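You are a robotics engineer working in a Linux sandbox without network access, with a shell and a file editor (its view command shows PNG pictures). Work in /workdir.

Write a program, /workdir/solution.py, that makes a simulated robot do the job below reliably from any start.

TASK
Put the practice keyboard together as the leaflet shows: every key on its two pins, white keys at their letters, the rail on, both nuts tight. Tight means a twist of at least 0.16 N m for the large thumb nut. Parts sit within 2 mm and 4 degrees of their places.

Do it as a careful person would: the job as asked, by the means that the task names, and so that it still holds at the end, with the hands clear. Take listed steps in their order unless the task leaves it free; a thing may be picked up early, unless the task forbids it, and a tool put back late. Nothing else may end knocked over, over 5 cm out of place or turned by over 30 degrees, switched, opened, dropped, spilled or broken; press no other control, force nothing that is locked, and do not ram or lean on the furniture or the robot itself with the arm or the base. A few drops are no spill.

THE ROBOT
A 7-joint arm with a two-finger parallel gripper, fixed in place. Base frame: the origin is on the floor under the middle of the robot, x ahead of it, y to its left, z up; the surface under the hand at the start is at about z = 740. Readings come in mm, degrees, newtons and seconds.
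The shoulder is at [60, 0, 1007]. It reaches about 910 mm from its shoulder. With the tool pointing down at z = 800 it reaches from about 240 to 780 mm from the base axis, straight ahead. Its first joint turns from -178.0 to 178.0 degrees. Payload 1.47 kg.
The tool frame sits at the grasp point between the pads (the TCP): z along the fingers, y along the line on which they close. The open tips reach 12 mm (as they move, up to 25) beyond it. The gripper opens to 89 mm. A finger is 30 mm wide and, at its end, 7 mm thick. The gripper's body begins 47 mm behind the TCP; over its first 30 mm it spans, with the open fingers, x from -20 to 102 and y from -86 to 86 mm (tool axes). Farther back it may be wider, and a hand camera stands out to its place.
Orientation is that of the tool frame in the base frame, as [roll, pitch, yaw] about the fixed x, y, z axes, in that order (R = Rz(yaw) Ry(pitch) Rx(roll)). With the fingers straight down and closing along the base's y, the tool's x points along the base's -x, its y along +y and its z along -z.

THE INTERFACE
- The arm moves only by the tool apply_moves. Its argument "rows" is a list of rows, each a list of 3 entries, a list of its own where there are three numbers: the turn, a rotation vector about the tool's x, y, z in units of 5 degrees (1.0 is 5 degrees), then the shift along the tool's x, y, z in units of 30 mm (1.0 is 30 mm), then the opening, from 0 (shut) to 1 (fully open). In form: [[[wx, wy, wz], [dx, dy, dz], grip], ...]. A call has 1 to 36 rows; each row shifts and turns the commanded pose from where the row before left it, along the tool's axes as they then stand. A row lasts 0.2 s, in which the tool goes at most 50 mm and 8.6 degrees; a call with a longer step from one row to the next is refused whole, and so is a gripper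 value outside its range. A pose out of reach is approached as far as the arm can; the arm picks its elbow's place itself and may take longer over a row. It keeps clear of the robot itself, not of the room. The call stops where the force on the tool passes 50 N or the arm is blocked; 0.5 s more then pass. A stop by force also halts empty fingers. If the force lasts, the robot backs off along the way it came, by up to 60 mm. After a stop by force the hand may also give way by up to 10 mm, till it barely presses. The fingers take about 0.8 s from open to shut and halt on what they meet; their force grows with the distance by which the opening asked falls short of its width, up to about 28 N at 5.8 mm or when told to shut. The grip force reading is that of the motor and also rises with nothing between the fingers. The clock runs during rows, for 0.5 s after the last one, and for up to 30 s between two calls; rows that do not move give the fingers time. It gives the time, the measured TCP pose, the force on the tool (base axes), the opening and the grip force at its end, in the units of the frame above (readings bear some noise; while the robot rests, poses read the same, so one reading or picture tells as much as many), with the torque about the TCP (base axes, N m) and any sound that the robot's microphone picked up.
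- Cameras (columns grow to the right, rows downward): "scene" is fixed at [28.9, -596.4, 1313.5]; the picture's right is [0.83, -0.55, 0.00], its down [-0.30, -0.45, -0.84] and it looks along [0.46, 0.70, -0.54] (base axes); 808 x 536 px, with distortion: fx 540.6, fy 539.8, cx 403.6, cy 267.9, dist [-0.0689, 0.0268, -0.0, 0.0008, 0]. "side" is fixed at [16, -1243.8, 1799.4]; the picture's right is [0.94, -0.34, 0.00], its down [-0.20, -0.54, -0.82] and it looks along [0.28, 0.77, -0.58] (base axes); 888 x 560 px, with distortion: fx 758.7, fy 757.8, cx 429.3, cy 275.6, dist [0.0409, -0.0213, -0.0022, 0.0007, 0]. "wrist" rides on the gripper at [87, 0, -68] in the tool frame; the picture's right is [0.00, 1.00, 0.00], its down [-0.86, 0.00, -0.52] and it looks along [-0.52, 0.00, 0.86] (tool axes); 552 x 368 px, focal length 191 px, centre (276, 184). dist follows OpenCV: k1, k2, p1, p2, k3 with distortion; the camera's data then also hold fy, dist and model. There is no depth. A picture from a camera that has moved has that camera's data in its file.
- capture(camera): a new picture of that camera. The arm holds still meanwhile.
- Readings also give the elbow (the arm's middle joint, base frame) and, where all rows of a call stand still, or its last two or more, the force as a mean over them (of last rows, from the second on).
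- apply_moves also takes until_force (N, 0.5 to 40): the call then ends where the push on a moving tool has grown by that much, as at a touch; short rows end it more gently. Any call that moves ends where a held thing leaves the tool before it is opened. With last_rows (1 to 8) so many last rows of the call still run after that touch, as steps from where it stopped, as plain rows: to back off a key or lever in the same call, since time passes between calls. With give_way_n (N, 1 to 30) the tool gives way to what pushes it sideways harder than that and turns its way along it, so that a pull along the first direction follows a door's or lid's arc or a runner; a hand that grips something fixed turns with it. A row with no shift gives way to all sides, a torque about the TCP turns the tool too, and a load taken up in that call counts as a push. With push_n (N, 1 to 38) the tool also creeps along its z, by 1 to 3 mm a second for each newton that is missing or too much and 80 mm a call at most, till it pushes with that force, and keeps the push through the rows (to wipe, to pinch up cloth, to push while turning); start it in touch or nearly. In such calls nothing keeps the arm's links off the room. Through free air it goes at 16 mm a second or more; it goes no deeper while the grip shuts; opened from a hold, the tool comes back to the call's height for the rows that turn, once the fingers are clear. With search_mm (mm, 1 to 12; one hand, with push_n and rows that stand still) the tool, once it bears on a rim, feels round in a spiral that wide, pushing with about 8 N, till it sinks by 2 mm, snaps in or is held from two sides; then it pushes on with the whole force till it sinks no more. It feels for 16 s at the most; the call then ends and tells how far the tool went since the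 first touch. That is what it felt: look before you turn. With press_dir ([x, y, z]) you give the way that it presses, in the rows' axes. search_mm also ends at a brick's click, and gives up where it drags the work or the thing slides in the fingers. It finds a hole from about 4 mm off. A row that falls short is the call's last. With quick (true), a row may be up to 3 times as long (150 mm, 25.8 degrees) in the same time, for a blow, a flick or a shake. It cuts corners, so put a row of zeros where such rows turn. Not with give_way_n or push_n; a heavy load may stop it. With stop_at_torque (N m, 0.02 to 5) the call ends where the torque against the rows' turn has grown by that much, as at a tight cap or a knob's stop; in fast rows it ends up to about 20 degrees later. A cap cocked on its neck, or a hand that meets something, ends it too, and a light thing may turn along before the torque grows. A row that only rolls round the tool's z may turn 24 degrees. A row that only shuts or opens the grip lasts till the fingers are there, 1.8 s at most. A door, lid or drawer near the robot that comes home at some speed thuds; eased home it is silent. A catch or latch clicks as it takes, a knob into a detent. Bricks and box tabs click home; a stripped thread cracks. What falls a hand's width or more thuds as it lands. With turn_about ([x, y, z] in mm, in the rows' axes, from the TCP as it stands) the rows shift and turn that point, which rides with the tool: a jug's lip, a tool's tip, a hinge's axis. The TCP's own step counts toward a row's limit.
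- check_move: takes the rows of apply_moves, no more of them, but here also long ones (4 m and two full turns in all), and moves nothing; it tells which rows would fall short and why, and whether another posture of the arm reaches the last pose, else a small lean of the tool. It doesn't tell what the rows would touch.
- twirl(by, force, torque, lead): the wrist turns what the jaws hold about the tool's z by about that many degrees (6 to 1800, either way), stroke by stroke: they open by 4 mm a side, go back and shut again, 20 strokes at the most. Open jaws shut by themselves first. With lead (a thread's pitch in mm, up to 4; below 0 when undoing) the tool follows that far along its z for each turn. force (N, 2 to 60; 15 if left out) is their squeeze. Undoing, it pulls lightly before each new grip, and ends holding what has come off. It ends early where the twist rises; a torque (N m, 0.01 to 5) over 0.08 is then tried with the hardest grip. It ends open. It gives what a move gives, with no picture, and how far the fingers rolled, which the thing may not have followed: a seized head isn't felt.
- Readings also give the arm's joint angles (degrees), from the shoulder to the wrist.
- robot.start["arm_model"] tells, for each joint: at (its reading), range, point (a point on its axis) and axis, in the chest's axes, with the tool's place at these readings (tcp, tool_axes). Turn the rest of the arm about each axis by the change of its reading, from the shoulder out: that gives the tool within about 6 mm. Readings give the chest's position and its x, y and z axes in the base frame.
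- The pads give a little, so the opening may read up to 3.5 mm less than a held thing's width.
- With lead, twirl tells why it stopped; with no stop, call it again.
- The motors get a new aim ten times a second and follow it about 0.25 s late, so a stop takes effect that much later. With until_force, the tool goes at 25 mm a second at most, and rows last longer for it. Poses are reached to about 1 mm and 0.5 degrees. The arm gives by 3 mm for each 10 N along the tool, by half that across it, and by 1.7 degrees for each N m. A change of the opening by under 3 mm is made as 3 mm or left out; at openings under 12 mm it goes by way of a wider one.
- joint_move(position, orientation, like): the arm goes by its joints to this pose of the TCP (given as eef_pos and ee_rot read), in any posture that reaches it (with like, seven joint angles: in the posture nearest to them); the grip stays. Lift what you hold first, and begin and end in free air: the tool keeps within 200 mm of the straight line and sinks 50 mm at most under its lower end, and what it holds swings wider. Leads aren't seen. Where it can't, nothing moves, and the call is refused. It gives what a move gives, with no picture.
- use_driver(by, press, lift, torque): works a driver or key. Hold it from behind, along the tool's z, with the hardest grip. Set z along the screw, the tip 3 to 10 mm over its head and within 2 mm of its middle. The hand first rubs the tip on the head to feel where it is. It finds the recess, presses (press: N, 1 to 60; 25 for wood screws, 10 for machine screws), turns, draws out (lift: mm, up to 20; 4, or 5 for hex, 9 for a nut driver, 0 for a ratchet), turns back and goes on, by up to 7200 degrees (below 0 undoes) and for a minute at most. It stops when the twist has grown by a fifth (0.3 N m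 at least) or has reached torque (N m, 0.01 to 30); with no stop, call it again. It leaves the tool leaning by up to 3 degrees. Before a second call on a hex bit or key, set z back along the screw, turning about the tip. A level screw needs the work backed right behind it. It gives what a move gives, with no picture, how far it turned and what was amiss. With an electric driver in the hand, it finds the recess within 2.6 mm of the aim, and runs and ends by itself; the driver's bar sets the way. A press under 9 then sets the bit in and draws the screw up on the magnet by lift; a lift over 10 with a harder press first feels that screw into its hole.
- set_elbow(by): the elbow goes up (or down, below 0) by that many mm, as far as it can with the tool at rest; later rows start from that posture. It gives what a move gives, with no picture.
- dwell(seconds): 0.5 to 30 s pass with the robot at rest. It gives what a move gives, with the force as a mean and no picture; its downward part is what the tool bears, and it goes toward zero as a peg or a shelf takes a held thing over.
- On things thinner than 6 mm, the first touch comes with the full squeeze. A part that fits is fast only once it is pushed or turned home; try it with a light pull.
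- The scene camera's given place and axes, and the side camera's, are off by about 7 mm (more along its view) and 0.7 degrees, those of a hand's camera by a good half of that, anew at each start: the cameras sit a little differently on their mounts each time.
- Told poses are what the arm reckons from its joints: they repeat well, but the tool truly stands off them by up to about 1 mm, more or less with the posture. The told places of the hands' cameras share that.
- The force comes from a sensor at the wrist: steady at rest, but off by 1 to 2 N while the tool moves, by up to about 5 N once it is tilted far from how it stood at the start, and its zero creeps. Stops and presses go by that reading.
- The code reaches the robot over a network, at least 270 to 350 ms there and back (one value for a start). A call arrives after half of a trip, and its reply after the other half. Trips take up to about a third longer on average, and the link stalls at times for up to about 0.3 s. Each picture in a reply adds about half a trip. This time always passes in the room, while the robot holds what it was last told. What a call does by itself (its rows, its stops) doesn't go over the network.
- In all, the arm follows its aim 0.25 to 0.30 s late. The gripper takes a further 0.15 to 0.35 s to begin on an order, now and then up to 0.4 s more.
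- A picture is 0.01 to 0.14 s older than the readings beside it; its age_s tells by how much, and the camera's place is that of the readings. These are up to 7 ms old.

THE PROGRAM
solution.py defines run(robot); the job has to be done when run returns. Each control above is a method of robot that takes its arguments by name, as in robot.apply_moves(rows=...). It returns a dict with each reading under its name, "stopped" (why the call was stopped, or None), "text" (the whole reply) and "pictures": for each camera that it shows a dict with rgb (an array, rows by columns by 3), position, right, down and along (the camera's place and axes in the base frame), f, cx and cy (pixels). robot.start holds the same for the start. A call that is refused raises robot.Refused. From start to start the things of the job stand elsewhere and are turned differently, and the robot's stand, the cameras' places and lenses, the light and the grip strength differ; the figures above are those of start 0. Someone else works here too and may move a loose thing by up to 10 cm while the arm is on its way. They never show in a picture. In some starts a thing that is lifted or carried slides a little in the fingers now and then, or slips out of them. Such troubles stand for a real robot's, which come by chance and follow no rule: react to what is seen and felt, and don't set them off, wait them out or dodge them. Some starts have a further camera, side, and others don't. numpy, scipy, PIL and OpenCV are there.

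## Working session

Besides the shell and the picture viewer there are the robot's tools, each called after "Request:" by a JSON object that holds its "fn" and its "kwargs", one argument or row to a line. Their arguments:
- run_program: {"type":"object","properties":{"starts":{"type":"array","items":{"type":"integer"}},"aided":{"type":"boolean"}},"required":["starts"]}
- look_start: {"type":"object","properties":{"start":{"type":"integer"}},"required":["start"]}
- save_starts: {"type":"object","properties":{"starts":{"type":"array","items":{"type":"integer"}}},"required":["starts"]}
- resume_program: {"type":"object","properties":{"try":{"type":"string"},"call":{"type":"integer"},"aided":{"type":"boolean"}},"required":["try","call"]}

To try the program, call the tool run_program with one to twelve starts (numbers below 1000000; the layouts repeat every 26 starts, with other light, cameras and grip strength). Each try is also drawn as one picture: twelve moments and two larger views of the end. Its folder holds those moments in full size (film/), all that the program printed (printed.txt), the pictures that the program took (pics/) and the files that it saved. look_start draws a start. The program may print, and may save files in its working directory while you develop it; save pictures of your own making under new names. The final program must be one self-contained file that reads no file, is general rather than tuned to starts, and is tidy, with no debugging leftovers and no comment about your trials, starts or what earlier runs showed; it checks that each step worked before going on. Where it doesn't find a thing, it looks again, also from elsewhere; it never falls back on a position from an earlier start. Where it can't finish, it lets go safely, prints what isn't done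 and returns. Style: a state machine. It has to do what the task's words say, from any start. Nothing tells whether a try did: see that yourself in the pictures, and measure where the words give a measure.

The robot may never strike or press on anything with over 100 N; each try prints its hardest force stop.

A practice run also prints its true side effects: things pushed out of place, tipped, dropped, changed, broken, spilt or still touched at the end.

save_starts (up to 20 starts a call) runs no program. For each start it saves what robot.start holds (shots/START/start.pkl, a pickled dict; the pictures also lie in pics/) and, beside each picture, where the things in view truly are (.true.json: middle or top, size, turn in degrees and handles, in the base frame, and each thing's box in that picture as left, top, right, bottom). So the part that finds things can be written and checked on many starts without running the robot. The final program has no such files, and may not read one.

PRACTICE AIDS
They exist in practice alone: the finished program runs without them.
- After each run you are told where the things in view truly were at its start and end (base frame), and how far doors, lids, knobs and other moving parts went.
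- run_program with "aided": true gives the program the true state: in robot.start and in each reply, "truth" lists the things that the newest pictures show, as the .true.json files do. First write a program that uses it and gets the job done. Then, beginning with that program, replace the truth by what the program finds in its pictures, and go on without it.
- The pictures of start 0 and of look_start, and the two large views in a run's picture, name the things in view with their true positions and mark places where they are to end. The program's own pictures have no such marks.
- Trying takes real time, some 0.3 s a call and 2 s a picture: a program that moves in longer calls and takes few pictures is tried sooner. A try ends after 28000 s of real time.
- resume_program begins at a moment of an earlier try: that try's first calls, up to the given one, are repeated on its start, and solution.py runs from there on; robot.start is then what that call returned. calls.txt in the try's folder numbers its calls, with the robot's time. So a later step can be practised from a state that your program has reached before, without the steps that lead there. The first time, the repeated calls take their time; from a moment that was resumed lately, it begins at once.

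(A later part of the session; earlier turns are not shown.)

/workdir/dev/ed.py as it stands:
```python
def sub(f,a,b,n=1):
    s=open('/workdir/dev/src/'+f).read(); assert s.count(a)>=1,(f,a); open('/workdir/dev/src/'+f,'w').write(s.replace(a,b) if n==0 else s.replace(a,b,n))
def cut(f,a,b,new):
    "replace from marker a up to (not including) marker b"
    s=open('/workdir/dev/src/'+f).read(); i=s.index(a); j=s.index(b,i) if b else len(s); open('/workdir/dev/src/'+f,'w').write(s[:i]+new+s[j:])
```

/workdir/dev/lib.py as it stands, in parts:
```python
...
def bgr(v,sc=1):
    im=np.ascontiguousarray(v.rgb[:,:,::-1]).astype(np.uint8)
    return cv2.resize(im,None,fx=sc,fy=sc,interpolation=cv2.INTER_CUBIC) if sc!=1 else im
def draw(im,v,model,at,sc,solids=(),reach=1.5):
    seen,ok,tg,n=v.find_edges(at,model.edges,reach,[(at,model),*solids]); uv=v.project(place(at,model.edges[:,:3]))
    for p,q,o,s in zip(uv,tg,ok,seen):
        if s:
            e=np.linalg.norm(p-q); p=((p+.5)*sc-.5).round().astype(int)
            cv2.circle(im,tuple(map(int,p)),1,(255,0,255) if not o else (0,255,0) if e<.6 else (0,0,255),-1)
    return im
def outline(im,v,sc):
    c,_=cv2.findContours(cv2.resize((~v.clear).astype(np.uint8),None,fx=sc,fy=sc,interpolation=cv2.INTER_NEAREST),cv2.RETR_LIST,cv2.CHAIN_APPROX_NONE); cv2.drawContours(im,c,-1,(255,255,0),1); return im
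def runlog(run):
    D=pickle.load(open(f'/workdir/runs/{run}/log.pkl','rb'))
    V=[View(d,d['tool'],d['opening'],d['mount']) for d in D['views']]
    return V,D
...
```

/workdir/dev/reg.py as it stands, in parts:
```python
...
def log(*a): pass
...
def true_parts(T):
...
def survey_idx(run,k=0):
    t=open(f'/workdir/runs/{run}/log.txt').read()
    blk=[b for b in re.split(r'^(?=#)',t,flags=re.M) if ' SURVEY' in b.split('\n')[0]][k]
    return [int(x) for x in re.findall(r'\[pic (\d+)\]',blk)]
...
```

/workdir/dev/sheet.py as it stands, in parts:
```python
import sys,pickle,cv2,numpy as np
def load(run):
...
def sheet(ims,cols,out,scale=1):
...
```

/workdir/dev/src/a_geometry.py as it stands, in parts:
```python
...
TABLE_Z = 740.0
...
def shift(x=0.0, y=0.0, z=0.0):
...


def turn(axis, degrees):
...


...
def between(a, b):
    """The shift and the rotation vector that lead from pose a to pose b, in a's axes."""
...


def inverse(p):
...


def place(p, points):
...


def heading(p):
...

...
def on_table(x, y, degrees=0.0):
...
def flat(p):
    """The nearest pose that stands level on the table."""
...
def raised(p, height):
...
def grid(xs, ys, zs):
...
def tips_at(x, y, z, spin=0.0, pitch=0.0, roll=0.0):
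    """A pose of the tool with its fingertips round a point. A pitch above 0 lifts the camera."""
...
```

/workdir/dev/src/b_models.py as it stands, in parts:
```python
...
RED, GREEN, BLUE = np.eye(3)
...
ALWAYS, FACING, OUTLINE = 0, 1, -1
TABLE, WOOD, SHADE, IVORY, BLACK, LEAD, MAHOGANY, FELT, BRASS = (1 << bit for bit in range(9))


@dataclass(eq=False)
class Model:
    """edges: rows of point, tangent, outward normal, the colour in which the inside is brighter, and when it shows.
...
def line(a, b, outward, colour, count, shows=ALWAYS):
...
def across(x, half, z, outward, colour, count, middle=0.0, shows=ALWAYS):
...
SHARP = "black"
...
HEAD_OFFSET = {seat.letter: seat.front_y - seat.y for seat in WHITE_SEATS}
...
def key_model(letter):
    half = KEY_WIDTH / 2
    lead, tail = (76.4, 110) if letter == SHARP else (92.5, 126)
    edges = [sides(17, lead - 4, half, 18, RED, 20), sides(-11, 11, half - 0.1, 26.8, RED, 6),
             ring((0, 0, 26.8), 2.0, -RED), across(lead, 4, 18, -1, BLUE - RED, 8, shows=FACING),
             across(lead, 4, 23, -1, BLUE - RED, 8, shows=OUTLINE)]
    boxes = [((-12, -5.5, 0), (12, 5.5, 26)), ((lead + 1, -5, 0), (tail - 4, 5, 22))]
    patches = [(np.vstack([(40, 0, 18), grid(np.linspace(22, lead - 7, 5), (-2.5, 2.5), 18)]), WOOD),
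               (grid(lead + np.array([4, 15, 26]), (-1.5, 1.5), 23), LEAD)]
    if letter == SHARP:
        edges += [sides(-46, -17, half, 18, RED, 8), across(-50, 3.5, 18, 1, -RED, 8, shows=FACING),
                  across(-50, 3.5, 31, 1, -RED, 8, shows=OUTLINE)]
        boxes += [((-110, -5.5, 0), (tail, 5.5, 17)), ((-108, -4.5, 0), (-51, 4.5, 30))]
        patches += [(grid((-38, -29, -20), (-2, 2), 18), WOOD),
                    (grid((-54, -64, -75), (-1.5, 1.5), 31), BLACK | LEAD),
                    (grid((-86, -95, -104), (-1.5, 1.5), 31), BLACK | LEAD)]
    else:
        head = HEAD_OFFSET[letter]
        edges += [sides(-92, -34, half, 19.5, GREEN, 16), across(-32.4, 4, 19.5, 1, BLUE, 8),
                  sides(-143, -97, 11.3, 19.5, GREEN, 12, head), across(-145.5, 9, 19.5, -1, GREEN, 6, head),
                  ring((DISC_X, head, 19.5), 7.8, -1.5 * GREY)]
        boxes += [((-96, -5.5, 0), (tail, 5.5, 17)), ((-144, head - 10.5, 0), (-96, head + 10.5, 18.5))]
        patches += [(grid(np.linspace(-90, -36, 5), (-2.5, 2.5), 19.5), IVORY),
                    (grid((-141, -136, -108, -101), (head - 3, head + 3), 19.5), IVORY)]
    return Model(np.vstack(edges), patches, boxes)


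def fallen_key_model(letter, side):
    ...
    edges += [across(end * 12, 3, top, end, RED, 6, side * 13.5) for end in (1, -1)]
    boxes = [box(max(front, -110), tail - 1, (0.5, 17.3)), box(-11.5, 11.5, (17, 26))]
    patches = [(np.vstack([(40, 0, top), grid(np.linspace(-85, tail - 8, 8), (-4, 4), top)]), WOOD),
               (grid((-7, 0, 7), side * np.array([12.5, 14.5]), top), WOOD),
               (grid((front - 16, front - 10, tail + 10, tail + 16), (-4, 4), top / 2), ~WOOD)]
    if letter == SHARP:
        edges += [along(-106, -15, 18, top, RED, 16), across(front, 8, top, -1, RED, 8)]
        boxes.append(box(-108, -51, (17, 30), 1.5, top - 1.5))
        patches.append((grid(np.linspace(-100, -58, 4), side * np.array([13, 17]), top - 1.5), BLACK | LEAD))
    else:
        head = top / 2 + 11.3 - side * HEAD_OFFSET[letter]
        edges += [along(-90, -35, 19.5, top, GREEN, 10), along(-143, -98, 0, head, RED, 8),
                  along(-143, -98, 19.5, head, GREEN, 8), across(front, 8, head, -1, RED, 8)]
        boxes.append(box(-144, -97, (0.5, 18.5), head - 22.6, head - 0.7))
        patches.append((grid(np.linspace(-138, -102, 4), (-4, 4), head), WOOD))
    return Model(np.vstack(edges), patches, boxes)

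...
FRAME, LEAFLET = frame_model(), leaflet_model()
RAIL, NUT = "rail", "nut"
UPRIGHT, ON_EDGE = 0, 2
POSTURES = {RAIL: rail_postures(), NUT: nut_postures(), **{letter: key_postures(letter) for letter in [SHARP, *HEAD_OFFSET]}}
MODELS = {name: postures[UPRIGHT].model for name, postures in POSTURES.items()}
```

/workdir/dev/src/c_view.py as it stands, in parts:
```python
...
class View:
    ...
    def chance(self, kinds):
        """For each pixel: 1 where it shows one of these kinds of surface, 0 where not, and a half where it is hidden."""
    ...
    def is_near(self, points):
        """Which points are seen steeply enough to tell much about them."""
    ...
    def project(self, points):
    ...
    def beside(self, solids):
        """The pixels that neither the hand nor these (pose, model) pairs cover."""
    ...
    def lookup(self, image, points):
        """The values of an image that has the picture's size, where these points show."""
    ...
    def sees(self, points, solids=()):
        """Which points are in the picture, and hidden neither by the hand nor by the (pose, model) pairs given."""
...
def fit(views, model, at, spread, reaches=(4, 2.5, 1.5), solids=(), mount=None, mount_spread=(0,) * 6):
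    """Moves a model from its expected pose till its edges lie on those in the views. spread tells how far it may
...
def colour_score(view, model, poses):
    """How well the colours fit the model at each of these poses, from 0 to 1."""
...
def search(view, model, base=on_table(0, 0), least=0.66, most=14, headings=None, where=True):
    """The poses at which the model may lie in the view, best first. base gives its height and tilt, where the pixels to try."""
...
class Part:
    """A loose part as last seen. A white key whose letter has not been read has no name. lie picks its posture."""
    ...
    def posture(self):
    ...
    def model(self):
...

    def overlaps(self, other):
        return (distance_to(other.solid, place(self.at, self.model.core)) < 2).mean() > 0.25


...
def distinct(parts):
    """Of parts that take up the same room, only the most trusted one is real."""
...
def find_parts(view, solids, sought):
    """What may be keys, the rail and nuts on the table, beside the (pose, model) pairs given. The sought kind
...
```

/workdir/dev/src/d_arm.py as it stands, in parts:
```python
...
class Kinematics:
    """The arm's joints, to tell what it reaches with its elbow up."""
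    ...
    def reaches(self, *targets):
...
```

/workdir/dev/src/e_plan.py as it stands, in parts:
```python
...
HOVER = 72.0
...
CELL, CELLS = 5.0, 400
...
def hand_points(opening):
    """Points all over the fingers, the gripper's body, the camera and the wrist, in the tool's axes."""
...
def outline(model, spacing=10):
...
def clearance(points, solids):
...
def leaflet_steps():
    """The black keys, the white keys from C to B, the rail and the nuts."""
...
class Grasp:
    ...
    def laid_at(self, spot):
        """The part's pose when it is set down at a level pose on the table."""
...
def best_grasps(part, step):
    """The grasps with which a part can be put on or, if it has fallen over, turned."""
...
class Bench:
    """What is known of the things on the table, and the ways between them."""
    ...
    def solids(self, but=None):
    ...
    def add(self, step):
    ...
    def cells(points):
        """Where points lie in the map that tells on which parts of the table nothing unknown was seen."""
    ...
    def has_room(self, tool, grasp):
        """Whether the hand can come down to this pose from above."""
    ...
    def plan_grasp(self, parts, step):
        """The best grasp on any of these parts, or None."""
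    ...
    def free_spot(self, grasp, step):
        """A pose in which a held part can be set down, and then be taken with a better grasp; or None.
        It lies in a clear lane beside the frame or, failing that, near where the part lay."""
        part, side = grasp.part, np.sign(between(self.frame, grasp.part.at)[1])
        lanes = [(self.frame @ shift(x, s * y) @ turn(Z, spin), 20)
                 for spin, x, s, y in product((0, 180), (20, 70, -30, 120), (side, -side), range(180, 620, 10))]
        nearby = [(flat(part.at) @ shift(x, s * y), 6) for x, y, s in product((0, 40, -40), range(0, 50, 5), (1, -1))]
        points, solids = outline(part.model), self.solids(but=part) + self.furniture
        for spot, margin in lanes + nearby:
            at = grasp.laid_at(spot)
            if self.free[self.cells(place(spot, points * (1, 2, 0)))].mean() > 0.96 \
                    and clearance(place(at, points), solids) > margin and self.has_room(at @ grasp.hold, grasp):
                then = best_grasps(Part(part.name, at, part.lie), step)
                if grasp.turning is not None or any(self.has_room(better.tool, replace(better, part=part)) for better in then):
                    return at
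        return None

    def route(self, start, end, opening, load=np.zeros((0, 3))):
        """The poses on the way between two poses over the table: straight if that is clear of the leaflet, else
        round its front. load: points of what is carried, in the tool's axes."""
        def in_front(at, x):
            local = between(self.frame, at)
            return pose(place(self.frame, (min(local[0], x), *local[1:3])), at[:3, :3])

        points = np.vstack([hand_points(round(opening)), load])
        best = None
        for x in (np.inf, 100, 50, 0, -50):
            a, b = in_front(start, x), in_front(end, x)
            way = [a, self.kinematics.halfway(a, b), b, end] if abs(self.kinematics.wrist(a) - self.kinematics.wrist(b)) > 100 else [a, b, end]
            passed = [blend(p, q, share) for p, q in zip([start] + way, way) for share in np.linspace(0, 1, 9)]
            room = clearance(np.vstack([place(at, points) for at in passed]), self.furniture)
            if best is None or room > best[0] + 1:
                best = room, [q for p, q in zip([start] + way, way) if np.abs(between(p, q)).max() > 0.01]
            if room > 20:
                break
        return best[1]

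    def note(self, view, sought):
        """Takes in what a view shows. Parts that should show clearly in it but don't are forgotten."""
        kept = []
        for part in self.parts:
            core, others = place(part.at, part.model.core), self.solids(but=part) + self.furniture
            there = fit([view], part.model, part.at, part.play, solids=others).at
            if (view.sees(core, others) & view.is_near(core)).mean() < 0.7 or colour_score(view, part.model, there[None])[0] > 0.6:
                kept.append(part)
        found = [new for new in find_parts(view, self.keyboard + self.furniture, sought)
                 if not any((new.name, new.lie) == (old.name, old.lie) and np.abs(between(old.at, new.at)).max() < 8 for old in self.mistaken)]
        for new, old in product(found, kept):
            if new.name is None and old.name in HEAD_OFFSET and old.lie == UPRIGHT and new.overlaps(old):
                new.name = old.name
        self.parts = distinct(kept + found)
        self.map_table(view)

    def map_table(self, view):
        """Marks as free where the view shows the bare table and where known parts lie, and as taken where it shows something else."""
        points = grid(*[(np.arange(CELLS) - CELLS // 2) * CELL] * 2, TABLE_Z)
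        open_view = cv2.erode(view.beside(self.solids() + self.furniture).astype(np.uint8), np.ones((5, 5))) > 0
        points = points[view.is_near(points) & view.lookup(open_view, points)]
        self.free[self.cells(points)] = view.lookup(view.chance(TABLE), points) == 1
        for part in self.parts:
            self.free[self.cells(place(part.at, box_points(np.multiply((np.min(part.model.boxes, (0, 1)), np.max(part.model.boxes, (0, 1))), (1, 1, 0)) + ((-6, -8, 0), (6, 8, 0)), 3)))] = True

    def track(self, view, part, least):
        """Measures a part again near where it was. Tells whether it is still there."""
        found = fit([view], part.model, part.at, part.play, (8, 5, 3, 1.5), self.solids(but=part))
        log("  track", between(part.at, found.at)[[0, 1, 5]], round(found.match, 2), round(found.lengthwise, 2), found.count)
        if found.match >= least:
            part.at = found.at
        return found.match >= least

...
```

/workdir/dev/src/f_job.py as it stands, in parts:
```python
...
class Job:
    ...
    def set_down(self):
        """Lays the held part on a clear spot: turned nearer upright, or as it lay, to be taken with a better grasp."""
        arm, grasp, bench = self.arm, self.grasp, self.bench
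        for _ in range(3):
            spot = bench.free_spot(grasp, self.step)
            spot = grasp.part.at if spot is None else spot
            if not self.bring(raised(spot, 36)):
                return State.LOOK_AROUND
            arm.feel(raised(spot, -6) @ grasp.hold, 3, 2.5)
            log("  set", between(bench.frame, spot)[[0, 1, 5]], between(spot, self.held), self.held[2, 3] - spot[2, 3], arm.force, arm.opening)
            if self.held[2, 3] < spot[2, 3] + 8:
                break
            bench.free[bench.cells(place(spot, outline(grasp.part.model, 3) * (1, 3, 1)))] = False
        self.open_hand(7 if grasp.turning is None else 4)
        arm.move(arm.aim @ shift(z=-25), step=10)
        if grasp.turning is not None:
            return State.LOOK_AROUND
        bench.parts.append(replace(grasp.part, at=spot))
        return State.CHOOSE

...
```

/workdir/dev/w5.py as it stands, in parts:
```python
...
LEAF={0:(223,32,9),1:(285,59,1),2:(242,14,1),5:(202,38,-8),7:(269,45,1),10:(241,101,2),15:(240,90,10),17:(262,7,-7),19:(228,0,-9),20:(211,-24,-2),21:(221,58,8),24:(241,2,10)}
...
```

View /workdir/v/a.png

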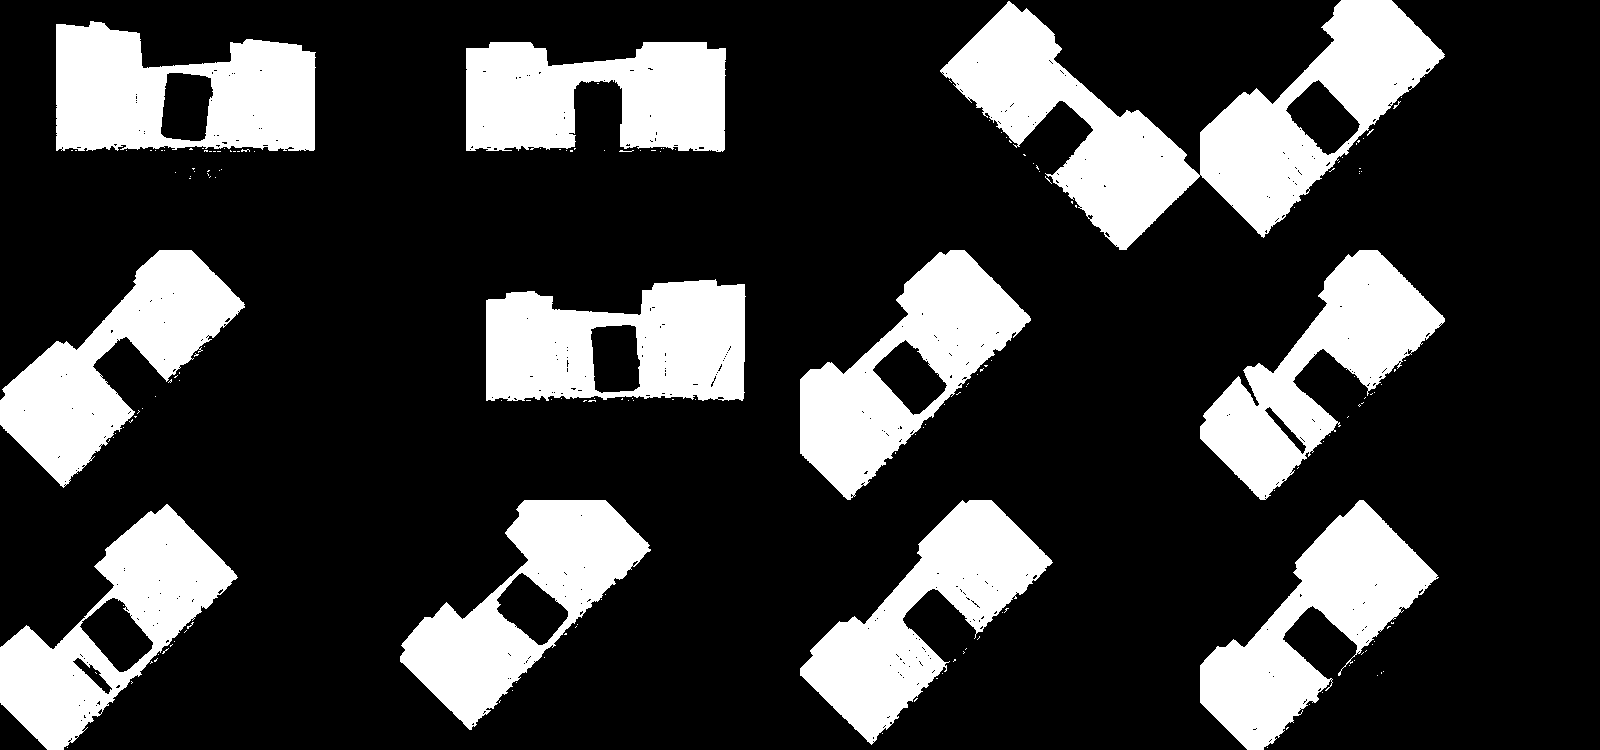

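```bash
cd /workdir/dev; python - <<'EOF'
from reg import *
for run,nm,xy in (('017_start3','E',(31,304)),('017_start4',SHARP,(-72,214)),('017_start5',RAIL,(165,252))):
    V,D=runlog(run); b=Bench(None); b.frame=D['frame']; b.leaflet=D['leaflet']; print(run)
    near=lambda p:np.linalg.norm(between(b.frame,p.at)[:2]-xy)<70 and p.name==nm
    for i in survey_idx(run):
        v=V[i]
        for part in b.parts:
            if near(part):
                core,others=place(part.at,part.model.core),b.solids(but=part)+b.furniture
                there=fit([v],part.model,part.at,part.play,solids=others)
                print('   old',between(b.frame,part.at)[[0,1,5]].round(),'sees',(v.sees(core,others)&v.is_near(core)).mean().round(2),'colour',colour_score(v,part.model,np.array([part.at,there.at])),'match',round(there.match,2),[v.lookup(v.chance(k),place(there.at,p)).mean().round(2) for p,k in part.model.patches], 'table',v.lookup(v.chance(TABLE),core).mean().round(2))
        print(' ',i,[(between(b.frame,p.at)[[0,1,5]].round(),round(float(p.trust),2)) for p in find_parts(v,b.keyboard+b.furniture,SHARP) if near(p)])
        b.note(v,SHARP)
EOF
```

```text
017_start3
  6 [(array([ 31., 305.,  -6.]), 3.27)]
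   old [ 31. 305.  -6.] sees 1.0 colour [1. 1.] match 0.95 [np.float32(1.0), np.float32(1.0), np.float32(1.0), np.float32(1.0)] table 0.0
  7 [(array([ 31., 304.,  -6.]), 3.25)]
   old [ 31. 305.  -6.] sees 1.0 colour [1. 1.] match 0.95 [np.float32(1.0), np.float32(1.0), np.float32(1.0), np.float32(1.0)] table 0.0
  8 [(array([ 30., 304.,  -6.]), 3.25)]
   old [ 31. 305.  -6.] sees 1.0 colour [0.6 0.6] match 0.98 [np.float32(0.77), np.float32(0.5), np.float32(0.75), np.float32(0.75)] table 0.0
  9 []
  10 []
017_start4
  6 []
  7 []
  8 []
  9 []
  10 []
017_start5
  6 [(array([166., 252.,  83.]), 3.12)]
   old [166. 252.  83.] sees 1.0 colour [0.93 0.93] match 0.81 [np.float32(1.0), np.float32(1.0), np.float32(1.0), np.float32(0.88), np.float32(1.0), np.float32(1.0), np.float32(1.0)] table 0.0
  7 [(array([165., 251.,  83.]), 2.97)]
   old [166. 252.  83.] sees 1.0 colour [1.   0.93] match 0.75 [np.float32(1.0), np.float32(1.0), np.float32(1.0), np.float32(0.88), np.float32(1.0), np.float32(1.0), np.float32(1.0)] table 0.0
  8 [(array([165., 252.,  83.]), 2.9)]
   old [166. 252.  83.] sees 0.78 colour [0.48 0.34] match 0.98 [np.float32(1.0), np.float32(0.5), np.float32(1.0), np.float32(0.88), np.float32(0.88), np.float32(0.5), np.float32(0.0)] table 0.09
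  9 [(array([159., 194.,  83.]), 2.6)]
   old [159. 194.  83.] sees 0.0 colour [0.54 0.54] match 0.0 [np.float32(0.5), np.float32(0.5), np.float32(0.5), np.float32(0.5), np.float32(0.5), np.float32(0.5), np.float32(1.0)] table 0.48
  10 []
```

```bash
cd /workdir/dev; python - <<'EOF'
from reg import *
run,nm,xy='017_start4',SHARP,(-72,214)
V,D=runlog(run); b=Bench(None); b.frame=D['frame']; b.leaflet=D['leaflet']; ims=[]
print(open(f'/workdir/runs/{run}/log.txt').read().split('leaflet')[1][:420])
for i in (6,7,8):
    v=V[i]; q=[p for p in true_parts(D['views'][6]['truth']) if p[0]==nm and np.linalg.norm(between(b.frame,p[1])[:2]-xy)<20][0]
    f=fit([v],MODELS[nm],q[1],(4,3,0,0,0,3)); print(i,f.match,colour_score(v,MODELS[nm],f.at[None]),[v.lookup(v.chance(k),place(f.at,p)).mean().round(2) for p,k in MODELS[nm].patches])
    im=draw(bgr(v,4),v,MODELS[nm],f.at,4); c=(v.project(f.at[:3,3])*4).astype(int); ims.append(im[max(c[1]-300,0):c[1]+300,max(c[0]-200,0):c[0]+200])
    k=v.colours; pal={TABLE:(200,120,60),WOOD:(80,190,240),SHADE:(30,110,140),IVORY:(255,255,255),BLACK:(0,0,0),LEAD:(128,128,128),MAHOGANY:(30,30,150),BRASS:(0,255,255)}
    m=np.full(v.rgb.shape,(255,0,255),np.uint8)
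    for kk in (SHADE,MAHOGANY,TABLE,LEAD,BLACK,IVORY,WOOD,BRASS): m[(k&kk)!=0]=pal[kk]
    if i==7: cm=cv2.resize(m,None,fx=4,fy=4,interpolation=cv2.INTER_NEAREST)[max(c[1]-300,0):c[1]+300,max(c[0]-200,0):c[0]+200]
sheet(ims+[cm],4,'/workdir/v/a.png')
EOF
```

```text
 [178.  70.   5.]
   F[33, -365, 10]3.3 nut[174, -185, -41]3.3 nut[208, -259, -41]3.3 black[33, -153, 7]3.3 G[-43, 168, 2]3.3 B[-77, 257, 6]3.3 D[-56, 439, 15]3.3 C[-35, -265, 3]3.3 A[-46, -210, 7]3.3 E[-45, 310, 8]3.3 rail[110, 285, 94]3.1 black[61, -471, -1]3.1 black[-72, 215, 6]3.1 black[-85, 357, 2]3.1 black[23, -321, 2]2.9
#28 76s CHOOSE black
  grasp True [  3.    0.  -42.4   0.    0.    0. ] [  33.45 -153.02  
6 1.0 [0.6] [np.float32(1.0), np.float32(1.0), np.float32(0.5), np.float32(0.5), np.float32(0.5)]
7 1.0 [0.65] [np.float32(1.0), np.float32(1.0), np.float32(1.0), np.float32(0.5), np.float32(0.5)]
8 1.0 [0.6] [np.float32(1.0), np.float32(1.0), np.float32(0.5), np.float32(0.5), np.float32(0.5)]
```

View /workdir/v/a.png

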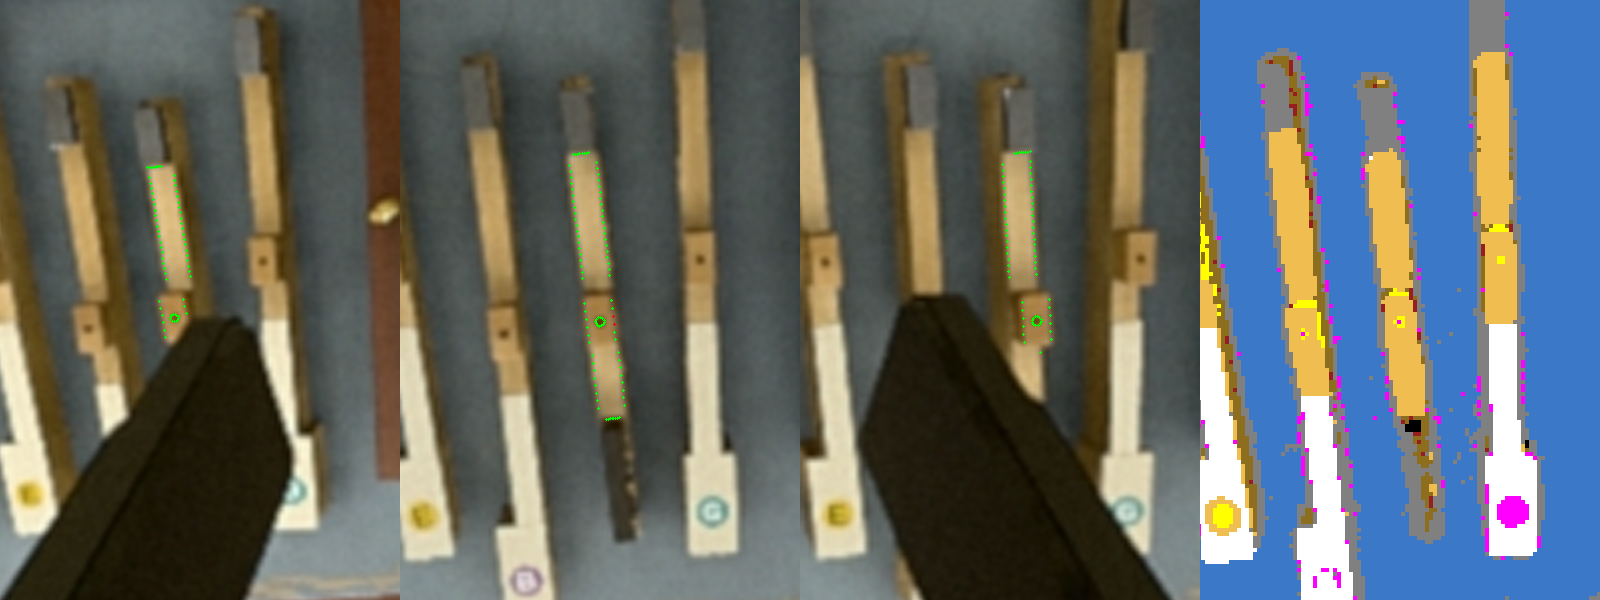

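```bash
cd /workdir/dev; python - <<'EOF'
from ed import *
sub('b_models.py','31), BLACK | LEAD)','31), DARK)',0)
sub('b_models.py','top - 1.5), BLACK | LEAD))','top - 1.5), DARK))')
sub('b_models.py','for bit in range(9))\n','for bit in range(9))\nDARK = BLACK | LEAD | SHADE\n')
cut('e_plan.py','    def note(self, view, sought):','    def track(','''    def note(self, view, sought):
        """Takes in what a view shows. A part is forgotten if the bare table, or clearly another part, shows in its place."""
        found = [new for new in find_parts(view, self.keyboard + self.furniture, sought)
                 if not any(new.is_like(old) for old in self.mistaken)]
        for new, old in product(found, self.parts):
            if new.name is None and old.name in HEAD_OFFSET and old.lie == UPRIGHT and new.overlaps(old):
                new.name = old.name
        kept = [old for old in self.parts
                if (view.lookup(view.chance(TABLE), place(old.at, old.model.core)) == 1).mean() < 0.3
                and not any(new.trust > 3 and new.overlaps(old) and not new.is_like(old) for new in found)]
        self.parts = distinct(kept + found)
        self.map_table(view)

    def map_table(self, view):
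        """Marks as free where the view shows the bare table and where known parts lie, and as taken where it shows something else."""
        points = grid(*[(np.arange(CELLS) - CELLS // 2) * CELL] * 2, TABLE_Z)
        open_view = cv2.erode(view.beside(self.solids() + self.furniture).astype(np.uint8), np.ones((5, 5))) > 0
        points = points[view.is_near(points) & view.lookup(open_view, points)]
        self.free[self.cells(points)] = view.lookup(view.chance(TABLE), points) == 1
        for part in self.parts:
            self.free[self.cells(part.footprint())] = True

''')
sub('c_view.py','''    def overlaps(self, other):''','''    def footprint(self):
        """Points all over the piece of table that it takes up, with a margin."""
        low, high = np.min(self.model.boxes, axis=(0, 1)), np.max(self.model.boxes, axis=(0, 1))
        return place(self.at, grid(np.arange(low[0] - 6, high[0] + 8, 3), np.arange(low[1] - 6, high[1] + 8, 3), 0))

    def is_like(self, other):
        return (self.name, self.lie) == (other.name, other.lie) \\
            and np.abs(place(self.at, self.model.core).mean(0) - place(other.at, other.model.core).mean(0)).max() < 6

    def overlaps(self, other):''')
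cut('e_plan.py','        points, solids = outline(part.model)','    def route(','''        points, solids = outline(part.model), self.solids(but=part) + self.furniture
        for spot, margin in lanes + nearby:
            laid = replace(part, at=grasp.laid_at(spot))
            if self.free[self.cells(replace(part, at=spot).footprint())].mean() > 0.95 \\
                    and clearance(place(laid.at, points), solids) > margin and self.has_room(laid.at @ grasp.hold, grasp) \\
                    and (grasp.turning is not None
                         or any(self.has_room(then.tool, replace(then, part=part)) for then in best_grasps(laid, step))):
                return laid.at
        return None

''')
sub('f_job.py','bench.cells(place(spot, outline(grasp.part.model, 3) * (1, 3, 1)))','bench.cells(replace(grasp.part, at=spot).footprint())')
EOF
OMP_NUM_THREADS=1 python reg.py 011 012 013 014 015 016 017 2>&1 | grep -v "miss \[\] ghost \[\]" | tail; ls ../runs | cut -c1-3 | uniq -c | tr '\n' ' '; cat w5.py
```

```text
The above exception was the direct cause of the following exception:

Traceback (most recent call last):
  File "/workdir/dev/reg.py", line 36, in <module>
    for r in p.imap(one,runs): print(r)
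             ~~~~~~^^^^^^^^^^
IndexError: list index out of range
      1 003       1 004      12 005       2 006       1 007       4 008       1 009       1 010       4 011       1 012       1 013       1 014       2 015       2 016      12 017       1 018 from lib import *
import json,time
LEAF={0:(223,32,9),1:(285,59,1),2:(242,14,1),5:(202,38,-8),7:(269,45,1),10:(241,101,2),15:(240,90,10),17:(262,7,-7),19:(228,0,-9),20:(211,-24,-2),21:(221,58,8),24:(241,2,10)}
def truth_parts(things):
    P=[];fr=None
    for t in things:
        n=t['name']; c=t['centre']
        if n=='key frame': fr=on_table(c[0],c[1],t['yaw']+90)
        elif 'rail' in n: P.append(Part(RAIL,on_table(c[0],c[1],t['yaw']),3))
        elif 'nut' in n: P.append(Part(NUT,on_table(c[0],c[1],0),3))
        elif n=='black key': P.append(Part(SHARP,on_table(c[0],c[1],t['yaw']+90),3))
        else: L=n.split()[1].upper(); P.append(Part(L,on_table(c[0],c[1],t['yaw']+90)@shift(9,-HEAD_OFFSET[L]*.5),3))
    return fr,P
if __name__=='__main__':
  for s in range(26):
    best=max((json.load(open(f))['things'] for f in glob.glob(f'/workdir/shots/{s}/pics/*.true.json')),key=len)
    st=pickle.load(open(f'/workdir/shots/{s}/start.pkl','rb')); B=Bench(Kinematics(st)); B.frame,B.parts=truth_parts(best)
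    if s in LEAF: l=LEAF[s]; B.leaflet=B.frame@shift(l[0],l[1])@turn(Z,l[2])
    o=[];t0=time.time()
    for step in leaflet_steps():
        g=B.plan_grasp([p for p in B.parts if p.name==step.name],step)
        if g is None: o.append(f'{step.name}:NONE'); continue
        if not g.direct:
            sp=B.free_spot(g,step); h=g.hold
            o.append(f"{step.name}:x{place(h,(0,0,TIP))[:2].round()} lean{lean(h):.0f} w{B.kinematics.wrist(g.tool):.0f}->{None if sp is None else between(B.frame,sp)[[0,1,5]].round()}")
        elif abs(B.kinematics.wrist(g.tool))>75 and step.name!=RAIL: o.append(f'{step.name}:w{B.kinematics.wrist(g.tool):.0f}')
        B.parts.remove(g.part); B.done.append(step)
    print(s,f'{time.time()-t0:.0f}s',' '.join(o))
```

```bash
cd /workdir/dev; OMP_NUM_THREADS=1 python reg.py 015 016 017 2>&1 | grep -v "miss \[\] ghost \[\]" | tail; cat > pl.py <<'EOF'
from lib import *
import json,time,re
from multiprocessing import Pool
from w5 import LEAF
for f in glob.glob('/workdir/runs/01[5-9]*/log.txt')+glob.glob('/workdir/runs/0[2-9]*/log.txt'):
    m=re.search(r'leaflet \[([^\]]*)\]',open(f).read())
    if m: LEAF[int(f.split('start')[1].split('/')[0])%26]=[float(x) for x in m[1].split()]
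def truth_parts(things):
    P=[];fr=None
    for t in things:
        n=t['name']; c=t['centre']
        if n=='key frame': fr=on_table(c[0],c[1],t['yaw']+90)
        elif 'rail' in n: P.append(Part(RAIL,on_table(c[0],c[1],t['yaw']),0,3))
        elif 'nut' in n: P.append(Part(NUT,on_table(c[0],c[1],0),0,3))
        elif n=='black key': P.append(Part(SHARP,on_table(c[0],c[1],t['yaw']+90),0,3))
        else: L=n.split()[1].upper(); P.append(Part(L,on_table(c[0],c[1],t['yaw']+90)@shift(9,-HEAD_OFFSET[L]*.5),0,3))
    return fr,P
def bench(s):
    best=max((json.load(open(f))['things'] for f in glob.glob(f'/workdir/shots/{s}/pics/*.true.json')),key=len)
    st=pickle.load(open(f'/workdir/shots/{s}/start.pkl','rb')); B=Bench(Kinematics(st)); B.frame,B.parts=truth_parts(best)
    l=LEAF.get(s,(240,0,0)); B.leaflet=B.frame@shift(l[0],l[1])@turn(Z,l[2])
    az=round(heading(B.frame)/45)*45; T=turn(Z,az); front=min(place(inverse(T),place(p.at,outline(p.model)))[:,0].min() for p in B.parts)-15
    pts=grid(*[(np.arange(CELLS)-CELLS//2)*CELL]*2,TABLE_Z); loc=place(inverse(T),pts); yc=place(inverse(T),B.frame[:3,3])[1]
    B.free[B.cells(pts[(loc[:,0]>front)&(loc[:,0]<front+600)&(abs(loc[:,1]-yc)<580)])]=True
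    return B
def solve(B,part,step):
    out=[]
    for _ in range(5):
        g=B.plan_grasp([part],step)
        if g is None: return out+['NONE']
        if g.direct: return out
        sp=B.free_spot(g,step)
        if sp is None: return out+[f'r{g.rank}NOSPOT']
        if g.turning is None: out.append(f'r{g.rank}'); part.at=sp
        else:
            out.append('T')
            if part.name==NUT and part.lie==1: d=sp[:3,2]; part.lie=2; part.at=on_table(*sp[:2,3],math.degrees(math.atan2(d[1],d[0]))-90)
            else: part.lie=0; part.at=flat(sp)
    return out+['LOOP']
def one(s):
    B=bench(s); o=[];t0=time.time(); rng=np.random.default_rng(s); cnt=Counter()
    for step in leaflet_steps():
        g=B.plan_grasp([p for p in B.parts if p.name==step.name],step)
        if g is None: o.append(f'{step.name}:NONE'); continue
        part=g.part; at=part.at
        if not g.direct: o.append(f'{step.name}:{solve(B,part,step)}')
        if len(sys.argv)>1:
            for lie in range(1,len(POSTURES[part.name])):
                part.lie=lie; side=(3-2*lie) if part.name not in (RAIL,NUT) else 0
                part.at=at@shift(0,side*rng.uniform(0,15))@turn(Z,rng.uniform(0,360) if part.name==NUT else 0)@part.posture.base
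                if clearance(place(part.at,outline(part.model)),B.solids(but=part))<1: continue
                r=solve(B,part,step); cnt[''.join(x[0] for x in r)]+=1
                if r[-1][-4:] in('NONE','SPOT','LOOP'): o.append(f'{step.name}~{lie}:{r}')
        B.parts.remove(part); B.add(step)
    return f'{s} {"" if s in LEAF else "(no leaflet)"} {time.time()-t0:.0f}s '+' '.join(o)+f' {dict(cnt)}'
if __name__=='__main__':
    with Pool(2) as p:
        for r in p.imap(one,range(26)): print(r.replace("'",''),flush=True)
EOF
OMP_NUM_THREADS=1 timeout 550 python pl.py 1
```

```text
The above exception was the direct cause of the following exception:

Traceback (most recent call last):
  File "/workdir/dev/reg.py", line 36, in <module>
    for r in p.imap(one,runs): print(r)
             ~~~~~~^^^^^^^^^^
IndexError: list index out of rangemultiprocessing.pool.RemoteTraceback: 
"""
Traceback (most recent call last):
  File "/workdir/dev/pl.py", line 41, in one
    B=bench(s); o=[];t0=time.time(); rng=np.random.default_rng(s); cnt=Counter()
  File "/workdir/dev/pl.py", line 22, in bench
    az=round(heading(B.frame)/45)*45; T=turn(Z,az); front=min(place(inverse(T),place(p.at,outline(p.model)))[:,0].min() for p in B.parts)-15
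                                                          ~~~^^^^^^^^^^^^^^^^^^^^^^^^^^^^^^^^^^^^^^^^^^^^^^^^^^^^^^^^^^^^^^^^^^^^^^^^^^^^
  File "/workdir/dev/pl.py", line 22, in <genexpr>
    az=round(heading(B.frame)/45)*45; T=turn(Z,az); front=min(place(inverse(T),place(p.at,outline(p.model)))[:,0].min() for p in B.parts)-15
                                                                                          ~~~~~~~^^^^^^^^^
TypeError: outline() missing 2 required positional arguments: 'v' and 'sc'
"""

The above exception was the direct cause of the following exception:

Traceback (most recent call last):
  File "/workdir/dev/pl.py", line 58, in <module>
    for r in p.imap(one,range(26)): print(r.replace("'",''),flush=True)
             ~~~~~~^^^^^^^^^^^^^^^
TypeError: outline() missing 2 required positional arguments: 'v' and 'sc'
```

```bash
cd /workdir/dev; sed -i 's/^def outline(im/def hand_outline(im/' lib.py; OMP_NUM_THREADS=1 python reg.py 016 017 2>&1 | grep -v "miss \[\] ghost \[\]" | tail -5; OMP_NUM_THREADS=1 timeout 450 python pl.py 1
```

```text
017_start3 15 8s miss ['rail[307. 273.]'] ghost []
0  26s rail:[r10] {rTr: 3, rT: 7, Tr: 4, T: 11, TT: 2}
1  13s black:[r2] rail:[r21] nut:[r2] {rT: 13, T: 13, TT: 2}
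2  30s D:[r9] rail:[r21] nut:[r2] nut:[r2] {rTr: 1, rT: 10, T: 12, Tr: 3, TT: 2}
3  17s D:[r7] rail:[r15] {rTr: 2, rT: 8, T: 17, TT: 2}
4  28s D:[r2] rail:[r14] {rTr: 2, rT: 9, Tr: 4, T: 12, TT: 2}
5  30s black:[r5] nut:[r3] nut~2:[NONE] nut:[r5] nut~2:[NONE] {T: 16, rTr: 2, rT: 6, TT: 1, N: 2, TTr: 1}
6  7s nut:[r2] nut~2:[NONE] {rT: 5, T: 18, TT: 2, N: 1}
7  25s D:[r21] rail:[r1] {rT: 11, T: 15, TT: 2}
8  15s D:[r2] {rT: 6, T: 20, TT: 2}
9  17s rail:[r5] nut~2:[NONE] nut:[r5] nut~2:[NONE] {rT: 5, Tr: 5, T: 10, rTr: 2, TT: 2, N: 2}
10  14s rail:[r5] nut:NONE {rT: 8, rTr: 1, T: 16, TT: 1}
11  29s D:[r7] rail:[r7] nut:[r2] {T: 15, Tr: 1, rT: 10, rTr: 1, TT: 2}
12  18s black:[r2] D:[r12] rail:[r5] {rT: 12, T: 14, TT: 2}
13  17s  {rT: 8, T: 18, TT: 2}
14  11s rail:[r2] {rT: 11, T: 15, TT: 2}
15  27s black:[r9] rail:[r10] nut:[r2] {rT: 13, rTr: 1, T: 13, TT: 2}
16  11s D:[r2] {rT: 6, T: 20, TT: 2}
17  12s D:[r21] {rT: 11, T: 15, rTT: 1, TT: 1}
18 (no leaflet) 9s rail:[r4] nut:NONE {rT: 10, T: 15, TT: 1}
19  29s nut:[r5] nut~2:[NONE] {rT: 8, T: 16, TT: 2, N: 1}
20  26s rail:[r8] {rT: 10, Tr: 1, T: 16, TT: 2}
21  18s  {rTr: 1, T: 14, rT: 6, Tr: 4, TT: 2}
22 (no leaflet) 27s black:[r21] nut:[r2] nut~2:[NONE] nut:[r2] {Tr: 4, rTr: 2, rT: 7, T: 13, TT: 2, N: 1}
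23 (no leaflet) 34s black:[r7] D:[r5] rail:[r21] nut:[r3] {rT: 9, T: 16, TT: 2}
24  25s D:[r7] rail:[r8] {rTr: 1, rT: 9, Tr: 5, T: 9, TT: 1, rTT: 1}
25 (no leaflet) 14s nut:NONE {rT: 10, T: 16, TT: 1}
```

```bash
cd /workdir/dev; python - <<'EOF'
from pl import *
for s in range(26):
    B=bench(s)
    print(s, s in LEAF, [between(B.leaflet,p.at)[:2].round().tolist() for p in B.parts if p.name==NUT], [round(float(np.linalg.norm(p.at[:2,3]))) for p in B.parts if p.name==NUT])
EOF
ls ../runs/005_start10/pics | head -30
```

```text
0 True [[-123.0, -163.0], [-95.0, -289.0]] [634, 684]
1 True [[-106.0, -259.0], [-13.0, -364.0]] [640, 766]
2 True [[-45.0, -170.0], [-66.0, -289.0]] [768, 769]
3 True [[-125.0, -119.0], [-86.0, -245.0]] [665, 757]
4 True [[-26.0, -255.0], [1.0, -332.0]] [695, 741]
5 True [[16.0, -266.0], [60.0, -258.0]] [812, 852]
6 True [[-116.0, -234.0], [-41.0, -245.0]] [711, 784]
7 True [[-61.0, -179.0], [-38.0, -283.0]] [704, 746]
8 True [[-124.0, -329.0], [-92.0, -286.0]] [743, 748]
9 True [[50.0, -267.0], [-27.0, -263.0]] [827, 752]
10 True [[-54.0, -209.0], [48.0, -251.0]] [698, 803]
11 True [[-115.0, -129.0], [-100.0, -212.0]] [725, 771]
12 True [[-86.0, 14.0], [-121.0, -150.0]] [725, 747]
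13 True [[-66.0, -149.0], [-84.0, -230.0]] [631, 638]
14 True [[17.0, -295.0], [-65.0, -347.0]] [746, 690]
15 True [[-86.0, -240.0], [-94.0, -322.0]] [737, 773]
16 True [[-88.0, -196.0], [-88.0, -283.0]] [647, 683]
17 True [[-62.0, -119.0], [-16.0, -261.0]] [648, 703]
18 False [[-26.0, -186.0], [7.0, -299.0]] [661, 733]
19 True [[-38.0, -279.0], [97.0, -262.0]] [720, 846]
20 True [[-75.0, -235.0], [-50.0, -158.0]] [739, 728]
21 True [[-44.0, -252.0], [-61.0, -312.0]] [677, 675]
22 False [[-43.0, -207.0], [-51.0, -261.0]] [769, 780]
23 False [[-77.0, -169.0], [-34.0, -292.0]] [720, 803]
24 True [[-45.0, -66.0], [-99.0, -227.0]] [729, 718]
25 False [[-46.0, -143.0], [9.0, -237.0]] [617, 685]
000_scene.json
000_scene.png
000_side.json
000_side.png
000_wrist.json
000_wrist.png
004_wrist.json
004_wrist.png
007_wrist.json
007_wrist.png
011_wrist.json
011_wrist.png
015_wrist.json
015_wrist.png
019_wrist.json
019_wrist.png
023_wrist.json
023_wrist.png
027_wrist.json
027_wrist.png
030_wrist.json
030_wrist.png
034_wrist.json
034_wrist.png
038_wrist.json
038_wrist.png
044_wrist.json
044_wrist.png
052_wrist.json
052_wrist.png
```

Request:
{"fn": "look_start", "kwargs": {
  "start": 10
}}

```text
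clock: 0.0
eef_pos: [410.2, -207.8, 1055.1]
ee_rot: [180.0, 0.0, -180.0]
contact_force: [0.0, 0.0, 0.0]
torque: [0.0, 0.0, 0.0]
opening: 88.8
grip_force: 0.1
joint angles: [-38.9, -14.1, 7.2, 117.1, 1.8, 77.0, 147.7]
elbow: [48.1, 17.9, 1304.0]
chest position: [-0.2, 0.1, 1006.9]
chest axes: [[1.0, 0.0, 0.0], [0.0, 1.0, 0.0], [0.0, 0.0, 1.0]]
pictures: runs/019_start10/pics/000_scene.png, runs/019_start10/pics/000_wrist.png, runs/019_start10/pics/000_side.png
```

View /workdir/runs/019_start10/pics/000_scene.png

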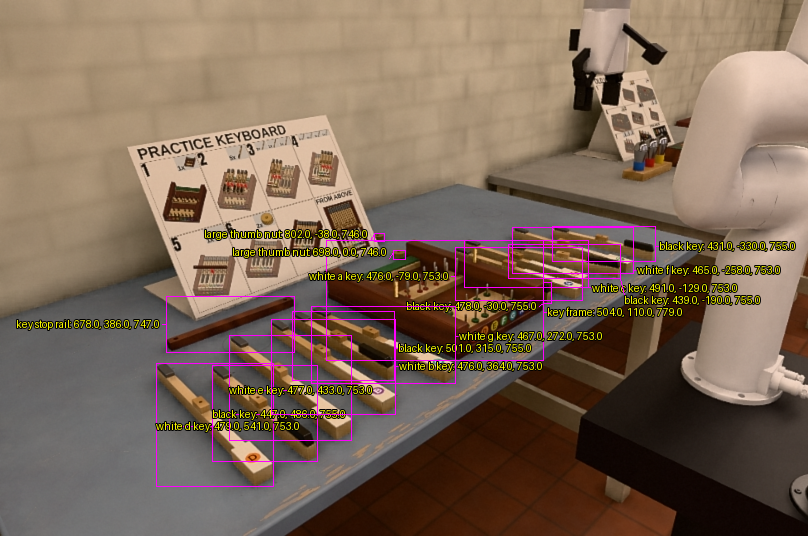

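View /workdir/runs/019_start10/pics/000_side.png

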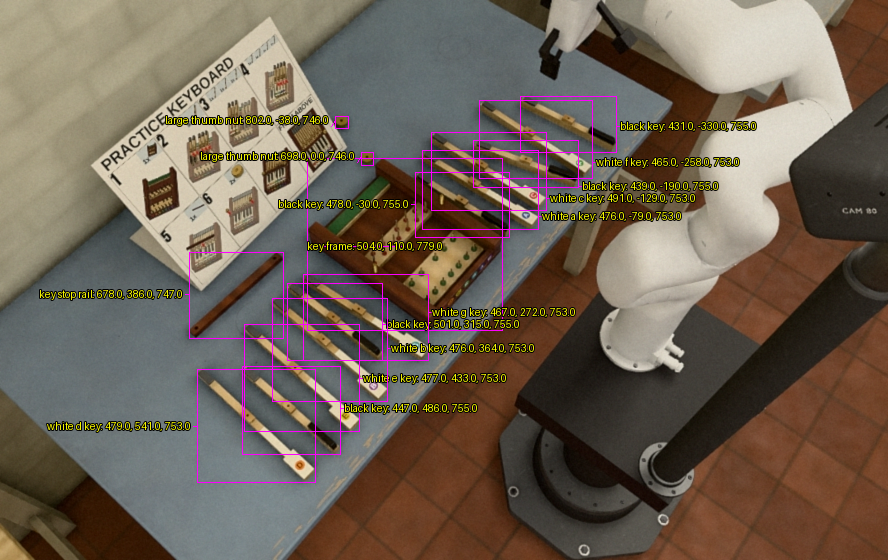

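```bash
cd /workdir/dev; python - <<'EOF'
from pl import *
B=bench(10); part=[p for p in B.parts if p.name==NUT and np.linalg.norm(p.at[:2,3])>780][0]
for pitch in (20,30,45,55):
  for sg in (1,-1):
    o=[]
    for spin in range(0,360,15):
        z=3+15*math.sin(math.radians(pitch)); c=15*math.cos(math.radians(pitch))-3
        tool=part.at@turn(Z,spin)@tips_at(sg*c,0,z,0,sg*pitch)
        pts=np.vstack([place(raised(tool,h),hand_points(32)) for h in (0,20,HOVER)])
        if B.kinematics.reaches(tool) and pts[:,2].min()>741: o.append((spin,round(float(clearance(pts,B.furniture))),B.kinematics.reaches(raised(tool,90))))
    print(sg*pitch,[x for x in o if x[1]>0])
EOF
```

```text
20 []
-20 []
30 []
-30 [(225, 1, True), (240, 2, True)]
45 [(30, 4, True), (45, 5, True), (60, 6, True)]
-45 [(210, 4, True), (225, 5, True), (240, 6, True)]
55 [(15, 3, True), (30, 6, True), (45, 7, True), (60, 10, True)]
-55 []
```

```bash
cd /workdir/dev; python - <<'EOF'
from reg import *
ims=[]
for half,sl in ((210,.36),(211,.33),(211,.36),(211,.39),(212,.36)):
  res=[]
  for run in ('017_start1','017_start2','017_start3','017_start5','017_start8','017_start9','017_start12'):
    V,D=runlog(run); idx=survey_idx(run)
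    e=[across(0,half-5,0,-1,RED,40)]+[line((sl*8,s*half,8),(sl*120,s*half,120),s*Y,RED,14) for s in (1,-1)]
    M=Model(np.vstack(e),LEAFLET.patches,[])
    fs=[fit([V[i]],M,D['leaflet'],(6,6,0,0,0,2),(6,3,1.5)) for i in idx[:4]]
    res.append(np.mean([f.match for f in fs]))
    if (half,sl)==(211,.36):
        print(run,[(between(D['leaflet'],f.at)[[0,1,5]].round(1).tolist(),round(float(f.match),2),int(f.count)) for f in fs])
        if len(ims)<4: ims.append(draw(bgr(V[idx[0]],2),V[idx[0]],M,fs[0].at,2)[:300])
  print(half,sl,np.mean(res))
sheet(ims,1,'/workdir/v/a.png')
EOF
```

```text
210 0.36 0.864869655426239
211 0.33 0.8539232916797891
017_start1 [([0.0, -3.2, -0.0], 0.83, 48), ([-0.1, -5.1, 0.0], 0.96, 49), ([0.1, -2.9, 0.0], 0.95, 36), ([-0.2, -3.8, 0.0], 0.98, 46)]
017_start2 [([0.0, -1.7, -0.0], 0.72, 47), ([0.0, -2.9, 0.0], 0.9, 52), ([0.3, -0.6, 0.1], 0.86, 32), ([1.2, -2.7, -0.0], 0.94, 51)]
017_start3 [([0.0, -2.7, 0.0], 0.82, 49), ([-0.6, -1.6, -0.0], 0.94, 46), ([-1.2, 1.4, -0.0], 0.83, 24), ([0.9, -1.0, -0.0], 0.91, 48)]
017_start5 [([0.0, -1.3, -0.0], 0.68, 46), ([0.1, -4.4, 0.0], 0.79, 50), ([-0.5, -0.8, 0.0], 0.82, 36), ([-0.3, -3.8, -0.0], 0.92, 54)]
017_start8 [([0.0, -0.5, -0.0], 0.73, 47), ([0.9, -1.9, -0.0], 0.93, 56), ([1.1, 0.8, 0.0], 0.78, 36), ([-0.1, 0.4, -0.0], 1.0, 48)]
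017_start9 [([0.0, -1.4, -0.0], 0.69, 47), ([0.4, -4.1, -0.1], 0.76, 50), ([-0.0, 0.5, -0.0], 0.77, 37), ([0.6, -3.4, -0.0], 0.93, 54)]
017_start12 [([0.0, -0.6, 0.0], 0.95, 52), ([-0.9, 1.4, -0.0], 0.98, 45), ([-1.5, 1.7, -0.1], 0.83, 19), ([0.2, 0.1, 0.0], 0.94, 44)]
211 0.36 0.8615198628030323
211 0.39 0.8835692330000172
212 0.36 0.8513818637236111
```

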